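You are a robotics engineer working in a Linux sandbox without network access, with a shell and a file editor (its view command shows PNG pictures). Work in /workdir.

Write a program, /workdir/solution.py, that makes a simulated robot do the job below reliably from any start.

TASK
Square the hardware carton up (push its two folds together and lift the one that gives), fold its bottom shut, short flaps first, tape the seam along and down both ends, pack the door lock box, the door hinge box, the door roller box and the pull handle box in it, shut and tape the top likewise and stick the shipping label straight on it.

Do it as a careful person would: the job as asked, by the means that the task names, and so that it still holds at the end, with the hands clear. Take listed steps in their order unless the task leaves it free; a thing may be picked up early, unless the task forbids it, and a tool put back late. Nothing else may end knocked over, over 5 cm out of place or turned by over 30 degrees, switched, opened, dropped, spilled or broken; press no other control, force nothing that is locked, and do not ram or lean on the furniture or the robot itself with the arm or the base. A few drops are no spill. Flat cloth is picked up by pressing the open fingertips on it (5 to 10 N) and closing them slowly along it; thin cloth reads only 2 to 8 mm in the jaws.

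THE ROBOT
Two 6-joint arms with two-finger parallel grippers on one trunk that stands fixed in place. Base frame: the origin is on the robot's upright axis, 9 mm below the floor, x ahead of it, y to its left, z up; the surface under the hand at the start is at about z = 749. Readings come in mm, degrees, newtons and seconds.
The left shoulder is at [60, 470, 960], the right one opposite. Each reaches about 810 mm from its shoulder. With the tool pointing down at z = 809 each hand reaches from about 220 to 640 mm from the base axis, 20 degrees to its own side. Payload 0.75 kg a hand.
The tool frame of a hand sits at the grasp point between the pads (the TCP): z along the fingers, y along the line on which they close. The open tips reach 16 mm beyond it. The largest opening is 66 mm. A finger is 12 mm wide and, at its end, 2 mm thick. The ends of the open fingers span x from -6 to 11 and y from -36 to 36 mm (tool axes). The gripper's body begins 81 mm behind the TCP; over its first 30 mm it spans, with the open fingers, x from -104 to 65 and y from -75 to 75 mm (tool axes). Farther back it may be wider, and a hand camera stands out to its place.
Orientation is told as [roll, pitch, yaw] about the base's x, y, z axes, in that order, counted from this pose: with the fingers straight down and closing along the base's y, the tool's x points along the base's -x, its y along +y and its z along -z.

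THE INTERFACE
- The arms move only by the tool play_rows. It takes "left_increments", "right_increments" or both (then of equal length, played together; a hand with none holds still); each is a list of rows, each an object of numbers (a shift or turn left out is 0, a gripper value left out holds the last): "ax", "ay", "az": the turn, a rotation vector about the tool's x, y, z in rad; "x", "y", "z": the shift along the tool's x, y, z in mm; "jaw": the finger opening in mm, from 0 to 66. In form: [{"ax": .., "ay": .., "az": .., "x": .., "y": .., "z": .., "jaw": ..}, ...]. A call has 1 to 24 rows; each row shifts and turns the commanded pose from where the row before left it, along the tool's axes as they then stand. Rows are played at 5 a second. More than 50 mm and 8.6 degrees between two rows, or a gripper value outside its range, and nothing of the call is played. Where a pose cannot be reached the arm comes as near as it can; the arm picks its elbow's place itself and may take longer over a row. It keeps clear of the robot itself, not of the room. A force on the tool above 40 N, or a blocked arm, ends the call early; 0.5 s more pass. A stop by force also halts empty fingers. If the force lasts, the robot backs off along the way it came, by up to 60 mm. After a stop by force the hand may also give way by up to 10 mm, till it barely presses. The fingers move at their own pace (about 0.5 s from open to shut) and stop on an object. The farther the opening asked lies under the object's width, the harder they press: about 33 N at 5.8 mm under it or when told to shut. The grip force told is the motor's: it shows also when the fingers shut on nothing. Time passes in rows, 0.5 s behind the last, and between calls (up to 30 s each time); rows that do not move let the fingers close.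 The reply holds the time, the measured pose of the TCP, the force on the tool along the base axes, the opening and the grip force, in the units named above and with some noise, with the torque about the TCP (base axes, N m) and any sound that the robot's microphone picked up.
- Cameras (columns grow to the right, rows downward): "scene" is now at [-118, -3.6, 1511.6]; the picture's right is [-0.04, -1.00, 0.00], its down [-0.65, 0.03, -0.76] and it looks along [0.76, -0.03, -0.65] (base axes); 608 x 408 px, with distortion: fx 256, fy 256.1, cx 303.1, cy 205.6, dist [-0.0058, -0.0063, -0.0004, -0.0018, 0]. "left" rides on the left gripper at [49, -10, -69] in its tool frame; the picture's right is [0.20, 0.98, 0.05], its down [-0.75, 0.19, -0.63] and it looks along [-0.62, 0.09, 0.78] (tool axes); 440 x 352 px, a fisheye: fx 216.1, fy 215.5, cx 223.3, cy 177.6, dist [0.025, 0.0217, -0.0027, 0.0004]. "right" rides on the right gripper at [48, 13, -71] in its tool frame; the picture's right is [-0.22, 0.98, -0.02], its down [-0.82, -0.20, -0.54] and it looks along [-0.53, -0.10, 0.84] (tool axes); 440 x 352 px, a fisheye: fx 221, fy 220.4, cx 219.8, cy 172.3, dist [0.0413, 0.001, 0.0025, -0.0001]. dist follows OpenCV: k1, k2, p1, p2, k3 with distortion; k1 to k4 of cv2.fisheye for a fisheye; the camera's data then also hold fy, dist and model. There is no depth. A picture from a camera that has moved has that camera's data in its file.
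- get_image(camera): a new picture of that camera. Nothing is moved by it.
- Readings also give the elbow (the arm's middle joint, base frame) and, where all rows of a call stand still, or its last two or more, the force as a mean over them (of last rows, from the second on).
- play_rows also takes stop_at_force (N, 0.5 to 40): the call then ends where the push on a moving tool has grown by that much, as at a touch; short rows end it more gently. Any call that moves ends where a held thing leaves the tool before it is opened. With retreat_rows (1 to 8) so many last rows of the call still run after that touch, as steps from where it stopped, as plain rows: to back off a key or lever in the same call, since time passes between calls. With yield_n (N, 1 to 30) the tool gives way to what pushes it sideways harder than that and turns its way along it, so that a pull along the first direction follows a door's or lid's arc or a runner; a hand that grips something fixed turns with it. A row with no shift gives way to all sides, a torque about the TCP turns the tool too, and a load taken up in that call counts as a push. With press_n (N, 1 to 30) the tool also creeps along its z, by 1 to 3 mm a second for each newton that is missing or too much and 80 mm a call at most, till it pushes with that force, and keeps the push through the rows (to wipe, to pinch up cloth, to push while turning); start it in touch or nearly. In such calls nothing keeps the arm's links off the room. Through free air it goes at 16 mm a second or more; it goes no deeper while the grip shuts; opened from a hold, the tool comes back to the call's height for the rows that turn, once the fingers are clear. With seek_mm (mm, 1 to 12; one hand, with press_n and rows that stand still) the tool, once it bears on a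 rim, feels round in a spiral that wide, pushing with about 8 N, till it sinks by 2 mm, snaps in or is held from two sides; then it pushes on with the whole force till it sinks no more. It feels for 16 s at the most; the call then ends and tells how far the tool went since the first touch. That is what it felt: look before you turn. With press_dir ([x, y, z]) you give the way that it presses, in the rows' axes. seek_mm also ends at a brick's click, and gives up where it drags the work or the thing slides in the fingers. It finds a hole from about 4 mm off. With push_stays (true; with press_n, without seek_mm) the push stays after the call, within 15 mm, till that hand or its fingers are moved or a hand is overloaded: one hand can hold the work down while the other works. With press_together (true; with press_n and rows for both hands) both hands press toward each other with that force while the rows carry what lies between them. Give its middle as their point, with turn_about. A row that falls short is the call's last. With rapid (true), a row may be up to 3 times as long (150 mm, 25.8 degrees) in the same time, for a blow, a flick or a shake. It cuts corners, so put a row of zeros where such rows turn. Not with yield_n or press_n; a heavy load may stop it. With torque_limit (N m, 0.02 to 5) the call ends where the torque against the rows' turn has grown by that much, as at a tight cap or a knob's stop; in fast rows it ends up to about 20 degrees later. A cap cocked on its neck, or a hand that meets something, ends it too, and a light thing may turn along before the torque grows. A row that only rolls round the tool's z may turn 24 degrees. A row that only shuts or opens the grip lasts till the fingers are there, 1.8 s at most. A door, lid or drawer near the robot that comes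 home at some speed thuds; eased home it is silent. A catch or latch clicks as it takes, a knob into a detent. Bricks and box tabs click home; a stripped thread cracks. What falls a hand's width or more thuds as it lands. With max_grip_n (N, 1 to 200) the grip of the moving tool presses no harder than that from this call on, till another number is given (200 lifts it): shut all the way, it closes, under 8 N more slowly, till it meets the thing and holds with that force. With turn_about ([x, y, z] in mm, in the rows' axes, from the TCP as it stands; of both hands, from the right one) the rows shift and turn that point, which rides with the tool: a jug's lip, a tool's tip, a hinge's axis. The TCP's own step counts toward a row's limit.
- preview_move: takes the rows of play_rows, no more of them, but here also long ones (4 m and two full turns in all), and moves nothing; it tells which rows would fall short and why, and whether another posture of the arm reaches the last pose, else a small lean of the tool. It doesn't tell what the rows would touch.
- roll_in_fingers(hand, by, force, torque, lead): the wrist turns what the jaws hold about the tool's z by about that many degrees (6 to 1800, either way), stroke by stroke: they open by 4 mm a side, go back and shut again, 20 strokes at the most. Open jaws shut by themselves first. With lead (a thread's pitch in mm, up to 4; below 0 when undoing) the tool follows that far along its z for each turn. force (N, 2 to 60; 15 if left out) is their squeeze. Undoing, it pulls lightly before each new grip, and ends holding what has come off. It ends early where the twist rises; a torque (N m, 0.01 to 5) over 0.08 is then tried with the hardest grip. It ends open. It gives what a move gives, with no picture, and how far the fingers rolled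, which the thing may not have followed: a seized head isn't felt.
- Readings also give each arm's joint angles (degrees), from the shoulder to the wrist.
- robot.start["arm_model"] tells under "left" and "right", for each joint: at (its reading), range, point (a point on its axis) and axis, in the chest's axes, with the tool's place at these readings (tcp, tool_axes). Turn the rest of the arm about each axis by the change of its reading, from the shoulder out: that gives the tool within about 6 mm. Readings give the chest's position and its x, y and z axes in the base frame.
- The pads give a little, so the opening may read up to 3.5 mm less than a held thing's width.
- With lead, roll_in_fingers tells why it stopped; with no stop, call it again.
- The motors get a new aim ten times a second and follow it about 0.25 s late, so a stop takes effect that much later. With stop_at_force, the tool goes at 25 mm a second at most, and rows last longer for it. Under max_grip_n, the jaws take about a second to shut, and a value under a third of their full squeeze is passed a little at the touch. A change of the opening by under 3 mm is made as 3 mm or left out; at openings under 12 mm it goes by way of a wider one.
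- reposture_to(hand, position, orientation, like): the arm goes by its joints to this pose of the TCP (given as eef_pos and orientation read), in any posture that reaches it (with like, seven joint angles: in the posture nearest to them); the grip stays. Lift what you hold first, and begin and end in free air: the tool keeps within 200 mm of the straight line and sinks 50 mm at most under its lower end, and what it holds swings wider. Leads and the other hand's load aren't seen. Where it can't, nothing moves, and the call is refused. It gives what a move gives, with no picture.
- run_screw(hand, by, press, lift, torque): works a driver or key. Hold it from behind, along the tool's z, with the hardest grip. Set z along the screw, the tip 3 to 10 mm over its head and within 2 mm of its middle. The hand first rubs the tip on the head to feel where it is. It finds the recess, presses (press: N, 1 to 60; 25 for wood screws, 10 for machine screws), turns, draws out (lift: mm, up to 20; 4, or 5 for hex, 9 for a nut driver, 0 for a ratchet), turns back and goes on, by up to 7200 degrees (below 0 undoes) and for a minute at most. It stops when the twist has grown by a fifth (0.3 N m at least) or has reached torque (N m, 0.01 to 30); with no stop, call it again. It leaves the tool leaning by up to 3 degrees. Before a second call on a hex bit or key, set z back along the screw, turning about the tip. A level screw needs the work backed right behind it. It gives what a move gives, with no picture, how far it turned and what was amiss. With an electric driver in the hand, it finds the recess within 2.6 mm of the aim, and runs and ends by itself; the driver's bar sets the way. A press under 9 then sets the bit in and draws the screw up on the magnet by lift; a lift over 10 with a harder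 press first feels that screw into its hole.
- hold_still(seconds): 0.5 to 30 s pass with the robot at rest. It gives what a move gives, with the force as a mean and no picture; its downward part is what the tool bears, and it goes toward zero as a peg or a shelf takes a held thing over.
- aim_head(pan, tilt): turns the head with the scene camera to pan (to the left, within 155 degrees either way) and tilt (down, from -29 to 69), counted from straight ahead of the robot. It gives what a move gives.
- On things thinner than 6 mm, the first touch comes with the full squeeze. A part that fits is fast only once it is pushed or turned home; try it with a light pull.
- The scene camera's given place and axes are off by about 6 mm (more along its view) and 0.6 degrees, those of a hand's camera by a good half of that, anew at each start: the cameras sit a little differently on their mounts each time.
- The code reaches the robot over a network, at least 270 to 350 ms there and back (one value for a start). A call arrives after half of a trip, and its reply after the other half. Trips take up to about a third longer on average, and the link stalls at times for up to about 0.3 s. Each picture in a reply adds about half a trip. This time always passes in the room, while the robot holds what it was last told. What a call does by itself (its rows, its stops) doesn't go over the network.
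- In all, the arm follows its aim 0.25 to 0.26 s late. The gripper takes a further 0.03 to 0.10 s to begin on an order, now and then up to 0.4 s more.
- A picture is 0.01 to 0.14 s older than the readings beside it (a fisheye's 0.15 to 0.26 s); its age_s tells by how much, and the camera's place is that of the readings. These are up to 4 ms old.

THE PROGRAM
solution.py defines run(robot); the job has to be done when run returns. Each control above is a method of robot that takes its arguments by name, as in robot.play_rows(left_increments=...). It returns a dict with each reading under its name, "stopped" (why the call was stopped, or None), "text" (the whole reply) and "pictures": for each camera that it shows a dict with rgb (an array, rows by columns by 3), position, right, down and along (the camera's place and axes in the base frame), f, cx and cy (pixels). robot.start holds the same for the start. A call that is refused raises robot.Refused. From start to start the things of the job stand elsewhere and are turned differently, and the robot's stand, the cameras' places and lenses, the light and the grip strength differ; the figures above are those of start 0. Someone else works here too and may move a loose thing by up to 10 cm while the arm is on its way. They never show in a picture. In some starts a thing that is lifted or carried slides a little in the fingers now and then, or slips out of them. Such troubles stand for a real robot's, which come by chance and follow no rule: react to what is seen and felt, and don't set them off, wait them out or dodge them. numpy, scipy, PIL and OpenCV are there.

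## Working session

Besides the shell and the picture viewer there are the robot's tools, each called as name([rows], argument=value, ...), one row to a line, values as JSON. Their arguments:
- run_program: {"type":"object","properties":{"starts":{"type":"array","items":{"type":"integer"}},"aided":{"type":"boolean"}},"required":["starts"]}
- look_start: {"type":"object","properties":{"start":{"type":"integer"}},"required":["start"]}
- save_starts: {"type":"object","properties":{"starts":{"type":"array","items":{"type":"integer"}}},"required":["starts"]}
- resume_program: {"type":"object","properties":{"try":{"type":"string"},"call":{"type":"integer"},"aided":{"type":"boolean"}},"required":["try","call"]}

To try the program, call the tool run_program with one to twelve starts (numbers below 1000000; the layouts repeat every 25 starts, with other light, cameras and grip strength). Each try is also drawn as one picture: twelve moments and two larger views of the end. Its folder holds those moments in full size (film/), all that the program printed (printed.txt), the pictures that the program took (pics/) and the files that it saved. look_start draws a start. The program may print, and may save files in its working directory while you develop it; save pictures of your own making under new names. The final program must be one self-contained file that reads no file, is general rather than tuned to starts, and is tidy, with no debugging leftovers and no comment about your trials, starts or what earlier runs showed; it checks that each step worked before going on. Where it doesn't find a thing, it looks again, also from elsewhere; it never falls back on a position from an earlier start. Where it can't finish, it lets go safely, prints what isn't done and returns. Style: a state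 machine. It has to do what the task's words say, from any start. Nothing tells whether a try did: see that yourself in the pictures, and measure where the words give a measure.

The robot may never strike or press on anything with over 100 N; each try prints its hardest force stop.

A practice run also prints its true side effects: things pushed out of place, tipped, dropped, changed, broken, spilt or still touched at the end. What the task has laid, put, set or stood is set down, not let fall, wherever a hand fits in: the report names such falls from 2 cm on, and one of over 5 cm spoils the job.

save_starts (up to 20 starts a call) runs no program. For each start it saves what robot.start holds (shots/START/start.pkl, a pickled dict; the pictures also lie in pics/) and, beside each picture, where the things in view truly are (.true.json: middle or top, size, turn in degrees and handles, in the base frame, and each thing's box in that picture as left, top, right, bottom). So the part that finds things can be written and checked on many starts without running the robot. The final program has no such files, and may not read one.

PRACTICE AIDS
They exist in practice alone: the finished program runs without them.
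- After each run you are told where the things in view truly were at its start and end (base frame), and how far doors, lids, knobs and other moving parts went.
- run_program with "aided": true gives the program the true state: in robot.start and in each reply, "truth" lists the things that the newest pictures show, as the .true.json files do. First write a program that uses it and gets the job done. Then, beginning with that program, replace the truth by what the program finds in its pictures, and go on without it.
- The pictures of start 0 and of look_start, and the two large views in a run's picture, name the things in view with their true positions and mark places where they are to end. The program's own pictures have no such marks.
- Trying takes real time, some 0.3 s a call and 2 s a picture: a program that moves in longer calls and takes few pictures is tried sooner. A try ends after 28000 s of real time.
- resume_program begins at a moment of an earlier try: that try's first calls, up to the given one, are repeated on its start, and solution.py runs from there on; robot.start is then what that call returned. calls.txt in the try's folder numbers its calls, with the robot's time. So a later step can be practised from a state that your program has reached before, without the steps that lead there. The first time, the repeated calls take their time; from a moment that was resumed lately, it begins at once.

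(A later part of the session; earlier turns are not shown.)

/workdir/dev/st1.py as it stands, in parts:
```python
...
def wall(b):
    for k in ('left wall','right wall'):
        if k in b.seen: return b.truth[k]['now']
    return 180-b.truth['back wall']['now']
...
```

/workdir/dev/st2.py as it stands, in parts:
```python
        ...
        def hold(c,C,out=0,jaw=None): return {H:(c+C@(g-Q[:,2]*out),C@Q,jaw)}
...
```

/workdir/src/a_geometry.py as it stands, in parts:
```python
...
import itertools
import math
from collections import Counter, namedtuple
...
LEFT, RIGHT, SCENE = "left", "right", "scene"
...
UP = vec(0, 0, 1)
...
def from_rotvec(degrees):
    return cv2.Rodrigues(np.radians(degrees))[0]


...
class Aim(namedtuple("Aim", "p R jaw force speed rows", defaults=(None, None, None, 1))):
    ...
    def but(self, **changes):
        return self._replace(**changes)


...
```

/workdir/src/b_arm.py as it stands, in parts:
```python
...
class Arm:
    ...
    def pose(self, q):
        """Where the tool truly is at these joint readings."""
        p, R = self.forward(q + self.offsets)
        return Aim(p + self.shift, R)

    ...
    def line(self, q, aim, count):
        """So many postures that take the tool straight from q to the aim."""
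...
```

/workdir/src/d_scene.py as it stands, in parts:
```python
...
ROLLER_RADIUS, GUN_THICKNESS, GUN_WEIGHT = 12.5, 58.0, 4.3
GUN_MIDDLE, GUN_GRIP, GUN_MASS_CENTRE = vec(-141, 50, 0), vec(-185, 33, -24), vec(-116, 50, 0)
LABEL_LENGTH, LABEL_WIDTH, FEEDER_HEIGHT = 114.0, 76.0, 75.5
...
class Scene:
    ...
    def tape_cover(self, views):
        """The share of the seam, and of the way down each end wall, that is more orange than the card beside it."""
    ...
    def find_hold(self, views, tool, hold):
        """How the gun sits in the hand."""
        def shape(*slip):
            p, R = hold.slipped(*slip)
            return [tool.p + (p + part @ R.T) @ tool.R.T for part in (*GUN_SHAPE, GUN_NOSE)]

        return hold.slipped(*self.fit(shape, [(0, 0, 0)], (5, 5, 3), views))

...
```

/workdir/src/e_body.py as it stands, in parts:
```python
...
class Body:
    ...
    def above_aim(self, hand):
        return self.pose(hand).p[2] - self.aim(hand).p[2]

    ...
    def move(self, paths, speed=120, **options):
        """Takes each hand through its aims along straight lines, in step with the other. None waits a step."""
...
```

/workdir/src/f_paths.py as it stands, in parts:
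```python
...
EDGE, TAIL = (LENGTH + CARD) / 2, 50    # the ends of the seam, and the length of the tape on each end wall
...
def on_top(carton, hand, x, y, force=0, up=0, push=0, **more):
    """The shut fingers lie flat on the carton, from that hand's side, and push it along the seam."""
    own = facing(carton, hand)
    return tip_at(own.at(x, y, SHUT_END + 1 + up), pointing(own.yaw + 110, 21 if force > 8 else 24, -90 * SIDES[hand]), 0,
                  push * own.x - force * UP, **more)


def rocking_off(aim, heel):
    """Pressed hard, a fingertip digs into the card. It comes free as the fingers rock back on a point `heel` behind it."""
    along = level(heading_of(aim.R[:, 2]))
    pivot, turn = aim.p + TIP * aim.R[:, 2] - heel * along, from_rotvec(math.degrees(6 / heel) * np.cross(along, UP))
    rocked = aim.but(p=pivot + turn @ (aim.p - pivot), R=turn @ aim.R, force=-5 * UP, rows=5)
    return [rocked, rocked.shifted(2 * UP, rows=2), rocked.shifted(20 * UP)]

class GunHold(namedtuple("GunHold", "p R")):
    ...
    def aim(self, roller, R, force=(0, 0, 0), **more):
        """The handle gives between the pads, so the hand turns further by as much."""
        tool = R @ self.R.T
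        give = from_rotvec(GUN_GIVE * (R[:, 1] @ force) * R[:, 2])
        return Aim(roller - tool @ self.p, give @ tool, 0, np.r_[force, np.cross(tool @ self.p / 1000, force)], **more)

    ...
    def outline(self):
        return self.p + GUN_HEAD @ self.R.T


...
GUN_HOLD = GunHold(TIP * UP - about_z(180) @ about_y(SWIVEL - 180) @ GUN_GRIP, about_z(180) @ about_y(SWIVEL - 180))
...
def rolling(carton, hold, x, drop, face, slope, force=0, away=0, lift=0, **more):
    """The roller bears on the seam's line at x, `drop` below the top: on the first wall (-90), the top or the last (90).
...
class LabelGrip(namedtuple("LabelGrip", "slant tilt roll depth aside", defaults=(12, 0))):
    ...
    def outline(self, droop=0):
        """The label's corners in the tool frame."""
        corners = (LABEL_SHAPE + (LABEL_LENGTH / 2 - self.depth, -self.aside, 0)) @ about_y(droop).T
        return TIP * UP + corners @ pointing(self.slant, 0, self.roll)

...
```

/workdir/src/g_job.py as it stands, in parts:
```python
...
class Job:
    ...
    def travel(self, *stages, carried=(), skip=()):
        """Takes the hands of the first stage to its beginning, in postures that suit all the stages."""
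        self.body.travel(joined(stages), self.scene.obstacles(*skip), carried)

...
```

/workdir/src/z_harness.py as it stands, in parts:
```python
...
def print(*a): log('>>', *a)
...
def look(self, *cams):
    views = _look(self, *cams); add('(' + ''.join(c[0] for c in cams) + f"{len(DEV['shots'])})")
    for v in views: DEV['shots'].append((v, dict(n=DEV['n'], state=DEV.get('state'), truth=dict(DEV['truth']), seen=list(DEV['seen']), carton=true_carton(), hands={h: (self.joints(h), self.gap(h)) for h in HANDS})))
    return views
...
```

View /workdir/v/a.png

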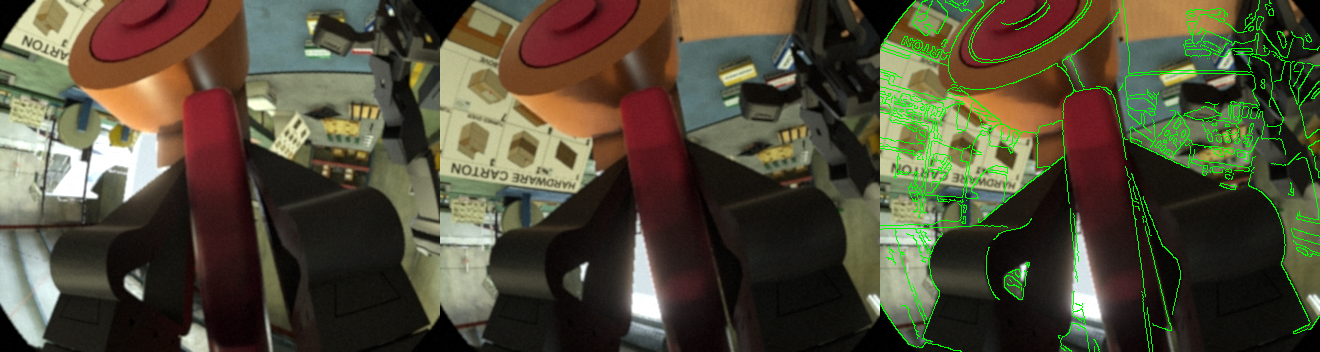

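```bash
cd /workdir && sed -i 's/vec(-185, 33, -24)/vec(-185, 33, -12)/' src/d_scene.py && ./ed f <<'E'
        give = from_rotvec(GUN_GIVE * (R[:, 1] @ force) * R[:, 2])
=>
        across = R[:, 1] @ (force + GUN_WEIGHT * (1 - GUN_MASS_CENTRE[0] / GUN_GRIP[0]) * UP)
        give = from_rotvec(np.clip(GUN_GIVE * across * abs(across), -6, 6) * R[:, 2])
====
SWIVEL, GUN_GIVE = 40, 0.9      # degrees; degrees per newton across the roller
=>
SWIVEL, GUN_GIVE = 40, 0.3      # degrees; degrees per squared newton across the roller
====
def taping(carton, hold):
...
def clasping(
=>
class Taping(namedtuple("Taping", "carton hold")):
    """The legs of the gun's path: up the first wall, along the top and down the last wall."""

    def roll(self, *numbers, **more):
        return rolling(*self, *numbers, **more)

    def approach(self):
        return [self.roll(-EDGE, -50, -90, 20, away=25), self.roll(-EDGE, TAIL, -90, 8, away=20, speed=80)]

    def stick(self, force):
        return [self.roll(-EDGE, TAIL, -90, 6), self.roll(-EDGE, TAIL - 3, -90, 6, force, rows=3),
                self.roll(-EDGE, TAIL - 9, -90, 6, force, rows=2)]

    def climb(self, force):
        return [self.roll(-EDGE, 8, -90, 8, force, lift=2), self.roll(-EDGE, -12, -90, 12, 1, lift=3),
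                self.roll(6 - EDGE, -3, 0, 15, lift=2, rows=3), self.roll(16 - EDGE, 0, 0, 15, rows=2)]

    def begin_top(self):
        return [self.roll(22 - EDGE, 0, 0, 15, 5, rows=2), self.roll(-55, 0, 0, 20, 7)]

    def cross_top(self):
        return [self.roll(EDGE - 14, 0, 0, 43, 4.5, speed=40), self.roll(EDGE, 0, 45, 47, 2.5, rows=3)]

    def clear_edge(self, away):
        return [self.roll(EDGE, 0, 70, 49, away=away, rows=2), self.roll(EDGE, 7, 90, 51, away=away, lift=-1, rows=3)]

    def descend(self, force):
        return [self.roll(EDGE, 7, 90, 51, force, rows=3), self.roll(EDGE, TAIL - 5, 90, 54, force)]

    def cut(self):
        return [self.roll(EDGE, TAIL, 90, 36, 2), self.roll(EDGE, TAIL, 90, 28, away=30), self.roll(EDGE, -30, 90, 0, away=40),
                self.roll(EDGE, -90, 90, -10, away=20)]

    def whole(self):
        return [*self.approach(), *self.stick(4), *self.climb(4), *self.begin_top(), *self.cross_top(), *self.descend(3.5), *self.cut()]


def clasping(
====
sum(taping(carton, GUN_HOLD), [])
=>
Taping(carton, GUN_HOLD).whole()
E
./ed e <<'E'
        self.readings = dict(robot.start)
=>
        self.readings = dict(robot.start)
        self.sounds = Counter()
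====
        self.readings.update(reply)
=>
        self.readings.update(reply)
        self.sounds.update(word for line in reply["text"].splitlines() if line.startswith("heard") for word in re.findall(r"\w+", line))
E
sed -i 's/^import math$/import math\nimport re/' src/a_geometry.py
./ed z <<'E'
k in ('visits', 'setbacks')
=>
k in ('visits', 'setbacks', 'sounds')
====
job.body.robot, job.body.readings = robot, dict(robot.start);
=>
job.body.robot, job.body.readings = robot, dict(robot.start); job.body.__dict__.setdefault('sounds', Counter());
E
./ed g <<'E'
    def tape(self):
...
    def put_gun_back(
=>
    def pays_out(self, paths):
        """Makes a move with the gun, and tells whether tape was heard to come off the roll."""
        before = self.body.sounds["rip"]
        self.body.move(paths, 30)
        return self.body.sounds["rip"] > before

    def tape(self):
        """The left hand holds the flaps shut till the tape does, and then steadies the carton."""
        body, scene, carton, pressing = self.body, self.scene, self.scene.carton, self.body.aim(LEFT)
        self.strip_is_whole = False
        self.travel({RIGHT: Taping(carton, self.hold).whole()}, carried=self.hold.outline(), skip=["gun"])
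        self.hold = scene.find_hold(body.look(SCENE, RIGHT), body.pose(RIGHT), self.hold)
        legs, snaps = Taping(carton, self.hold), body.sounds["snap"]
        body.move({RIGHT: legs.approach()})
        for force in (4, 5, 6):
            if self.pays_out({RIGHT: legs.stick(force), LEFT: [None, pressing.but(force=2.5 * carton.x - 14 * UP)]}):
                break
        body.move({RIGHT: legs.climb(force)}, 30)
        body.move({RIGHT: legs.begin_top(), LEFT: [None, pressing.but(force=-14 * UP)]}, 30)
        body.move({LEFT: [*rocking_off(pressing, 70), on_top(carton, LEFT, 0, -55, up=20), on_top(carton, LEFT, 0, -55, 12, rows=4)]}, 60)
        body.move({RIGHT: legs.cross_top(), LEFT: [None, on_top(carton, LEFT, 0, -55, 14, push=2)]}, 30)
        for away in (4, 9, 15):
            body.move({RIGHT: legs.clear_edge(away)}, 30)
            if body.above_aim(RIGHT) < 6:
                break
        for force in (3.5, 4.5, 6):
            body.move({RIGHT: legs.descend(force)[:1]}, 30)
            if self.pays_out({RIGHT: legs.descend(force)[1:]}):
                break
        self.strip_is_whole = body.sounds["snap"] == snaps
        body.move({RIGHT: legs.cut()}, 70)
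        body.move({LEFT: [*rocking_off(body.aim(LEFT), 25), on_top(carton, LEFT, 0, -70, up=60)]}, 80)
        return "put_gun_back"

    def put_gun_back(
====
        if min(scene.tape_cover(views)) < 0.6:
            print("The tape does not cover the seam and both ends; taping again.")
=>
        if min(scene.tape_cover(views)) < 0.6 or not self.strip_is_whole:
            print("No one strip covers the seam and both ends; taping again.")
====
        self.overbend = 135
=>
        self.overbend, self.strip_is_whole = 135, False
E
./mk resume=109_start24:198 until=fold_long_flaps,turn_over away
```

```text
(no output)
```

resume_program(try="109_start24", call=198, aided=true)

```text
start 24: the program ran to its end; ended at 486 s after 40 calls; force stops 0; side effects: none; picture: runs/113_start24/film.png
truly, at the start (base frame, mm): hardware carton middle [425.0, 74.0, 738.0], turned -78.0 degrees; door lock box middle [358.0, 249.0, 754.0], turned 57.0 degrees; hardware carton inside top [381.0, 64.0, 815.0], turned -78.0 degrees; door hinge box middle [482.0, 248.0, 751.0], turned -85.0 degrees; door roller box middle [610.0, 207.0, 755.0], turned -74.0 degrees; pull handle box middle [356.0, 412.0, 750.0], turned 2.0 degrees; shipping label middle [607.0, -246.0, 811.0], turned -56.0 degrees; hardware carton back bottom flap middle [370.0, -92.0, 747.0], turned to 0.0 degrees (shut 90.0, open 0.0); hardware carton front bottom flap middle [338.0, 55.0, 738.0], turned to 0.0 degrees (shut 90.0, open 0.0); hardware carton left bottom flap middle [335.0, 85.0, 744.0], turned to 0.0 degrees (shut 90.0, open 0.0); hardware carton back wall middle [456.0, -73.0, 747.0], turned to 178.0 degrees (shut 90.0, open 0.0); hardware carton left wall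 middle [418.0, 103.0, 744.0], turned to 2.0 degrees (shut 90.0, open 0.0); hardware carton left top flap middle [501.0, 121.0, 744.0], turned to 0.0 degrees (shut 90.0, open 0.0); hardware carton back top flap middle [543.0, -54.0, 747.0], turned to 0.0 degrees (shut 90.0, open 0.0); hardware carton front top flap middle [511.0, 93.0, 738.0], turned to 0.0 degrees (shut 90.0, open 0.0)
truly, at the end (base frame, mm): hardware carton middle [325.0, -73.0, 863.0], turned -23.0 degrees; door lock box middle [326.0, 299.0, 754.0], turned 58.0 degrees; hardware carton inside top [355.0, -3.0, 907.0], turned -23.0 degrees; door hinge box middle [468.0, 319.0, 751.0], turned 0.0 degrees; door roller box middle [504.0, 424.0, 755.0], turned -1.0 degrees; pull handle box middle [356.0, 412.0, 750.0], turned 2.0 degrees; shipping label middle [607.0, -246.0, 811.0], turned -56.0 degrees; hardware carton right bottom flap middle [421.0, -29.0, 909.0], turned to 90.0 degrees (shut 90.0, open 0.0); hardware carton left bottom flap middle [294.0, 21.0, 909.0], turned to 90.0 degrees (shut 90.0, open 0.0); hardware carton right wall middle [456.0, -46.0, 863.0], turned to 87.4 degrees (shut 90.0, open 0.0); hardware carton left wall middle [259.0, 38.0, 863.0], turned to 87.4 degrees (shut 90.0, open 0.0); hardware carton front bottom flap middle [340.0, -38.0, 913.0], turned to 90.3 degrees (shut 90.0, open 0.0); hardware carton back bottom flap middle [376.0, 30.0, 913.0], turned to 90.3 degrees (shut 90.0, open 0.0); hardware carton right top flap middle [456.0, -46.0, 778.0], turned to 0.0 degrees (shut 90.0, open 0.0); hardware carton left top flap middle [259.0, 38.0, 778.0], turned to -0.0 degrees (shut 90.0, open 0.0); hardware carton back wall middle [391.0, 66.0, 863.0],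 turned to 92.6 degrees (shut 90.0, open 0.0)
truly, parts that move: hardware carton back bottom flap turns from 90 (shut) to 0 (open) degrees: 0 at the start, 0 to 90.3 on the way, 90.3 at the end; hardware carton front bottom flap turns from 90 (shut) to 0 (open) degrees: 0 at the start, 0 to 90.3 on the way, 90.3 at the end; hardware carton left bottom flap turns from 90 (shut) to 0 (open) degrees: 0 at the start, 0 to 90 on the way, 90 at the end; hardware carton back wall turns from 90 (shut) to 0 (open) degrees: 178 at the start, 92.6 to 178 on the way, 92.6 at the end; hardware carton left wall turns from 90 (shut) to 0 (open) degrees: 2 at the start, 2 to 87.4 on the way, 87.4 at the end; hardware carton left top flap turns from 90 (shut) to 0 (open) degrees: 0 at the start, 0 to 0 on the way, -0 at the end; hardware carton back top flap turns from 90 (shut) to 0 (open) degrees: 0 at the start, -1.6 to 0 on the way, -1.6 at the end; hardware carton front top flap turns from 90 (shut) to 0 (open) degrees: 0 at the start, 0 to 3.2 on the way, 1.2 at the end
```

```bash
cd /workdir && ./tl 113_start24 207 240
```

```text
--- 113_start24
#207 |r 486,-490,938 g21.9 G121,34,156 a37 z778
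== tape @207 t=394
#208 |r 530,-220,1126 e0,3,-6 g21.9 G120,35,157 a36 R163,-55,111
#209 |r 467,-30,1152 e0,5,0 g21.9 G119,35,157 a37 R142,52,106 (sr2) {hold 120,33,158 a38}
#212 |r 496,-52,1057 g21.9 G120,35,157 a37 R140,6,7
#213 |l 338,-6,915 e4,0,-2 |r 479,-45,1062 e-4,3,-2 g23.1 <<rip>> G123,13,159 a37 R122,1,11
#214 |r 433,-24,1117 e3,1,0 g21.9 <<rip>> G121,33,160 a36 R96,9,65
#215 |l 338,-6,915 e4,0,-2 |r 383,-8,1115 e2,-4,0 g21.9 <<rip, rip>> G123,32,157 a37 R56,-3,65
#216 |l 381,50,915 G122,32,158 a37 R55,-1,65
#217 |l 381,50,915 |r 215,68,1089 g22.2 <<rip, rip, rip, rip>> G126,22,157 a38 R-61,-1,65
#218 |l 381,50,915 |r 163,91,1076 e14,-6,0 g21.9 G125,34,155 a38 R-101,-6,64
#219 |r 132,105,1050 g21.9 G127,34,154 a39 R-127,-3,44
#220 |r 141,99,1050 e5,-3,-3 g23.7 <<snap, rip>> G123,57,153 a38 R-121,-7,38
#221 |r 137,103,1008 e8,-2,0 g23.7 <<rip>> G124,57,151 a39 R-121,-8,1
#222 |r 291,36,1184 g21.9 <<snap>> G124,39,160 a37 R-148,6,141
#223 |l 388,63,975 e2,0,-3 G124,38,160 a37 R-147,2,141
== put_gun_back @223 t=448
#224 |r 499,-370,1115 g21.9 G125,36,159 a37 z975
#225 |r 486,-492,938 e1,-3,-2 g21.9 G125,36,159 a37 z775
#226 |r 489,-492,904 e3,-3,4 g21.9 G143,37,141 a45 z757
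#227 |r 412,-520,755 g22.2 
#228 |r 412,-518,854 (sr4) {gun -3,-1 -0°}
== check_tape @230 t=467
#231 |l 322,7,1033 |r 643,-495,971
#234 |l 177,128,1001 e3,2,-1 |r 486,-159,1004 (slr6) {carton 1,-1 1° s0 87,98,87,104} {tape 92,100,100}
>> No one strip covers the seam and both ends; taping again.
== fold_long_flaps @237 t=480
== end t=480 cpu=2
```

```bash
cd /workdir && ls && wc -l src/*.py && cat mk && cat tl
```

```text
__pycache__
dev
ed
fv
lg
mk
pics
rg
runs
shots
sm
solution.py
src
start0
sv
tl
v
   170 src/a_geometry.py
   190 src/b_arm.py
   121 src/c_camera.py
   141 src/c_finding.py
   275 src/d_scene.py
   158 src/e_body.py
   389 src/f_paths.py
   637 src/g_job.py
   131 src/z_harness.py
  2212 total
#!/usr/bin/env python3
"""mk [final] [until=a,b] [resume=RUN_startN:call] [extra=file] [away]"""
import sys,glob,pickle,py_compile
o=dict((a.split('=')+[1])[:2] for a in sys.argv[1:])
s=''.join(open(f).read() for f in sorted(glob.glob('/workdir/src/[a-y]_*.py')))
if 'final' not in o:
    r=None
    if 'resume' in o:
        d,n=o['resume'].split(':'); r=(int(n),pickle.load(open(f'/workdir/runs/{d}/states.pkl','rb'))[int(n)])
    s+=open('/workdir/src/z_harness.py').read()+f"UNTIL={o.get('until','').split(',')!r}\nAWAY={'away' in o}\nSTATE={o.get('state')!r}\nRESUME={r!r}\n"
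    for f in o.get('extra','').split(','):
        if f: s+=open(f'/workdir/dev/{f}.py').read()
open('/workdir/solution.py','w').write(s); py_compile.compile('/workdir/solution.py',doraise=True)
#!/bin/bash
# tl RUN from to - terse log
./rg $1 $2 $3 400 | sed 's/\[[a-z][^]]*\]//g; s/ f[0-9,-]* / /g; s/heard: //' | tr -s ' ' | cut -c1-${4:-170}
```

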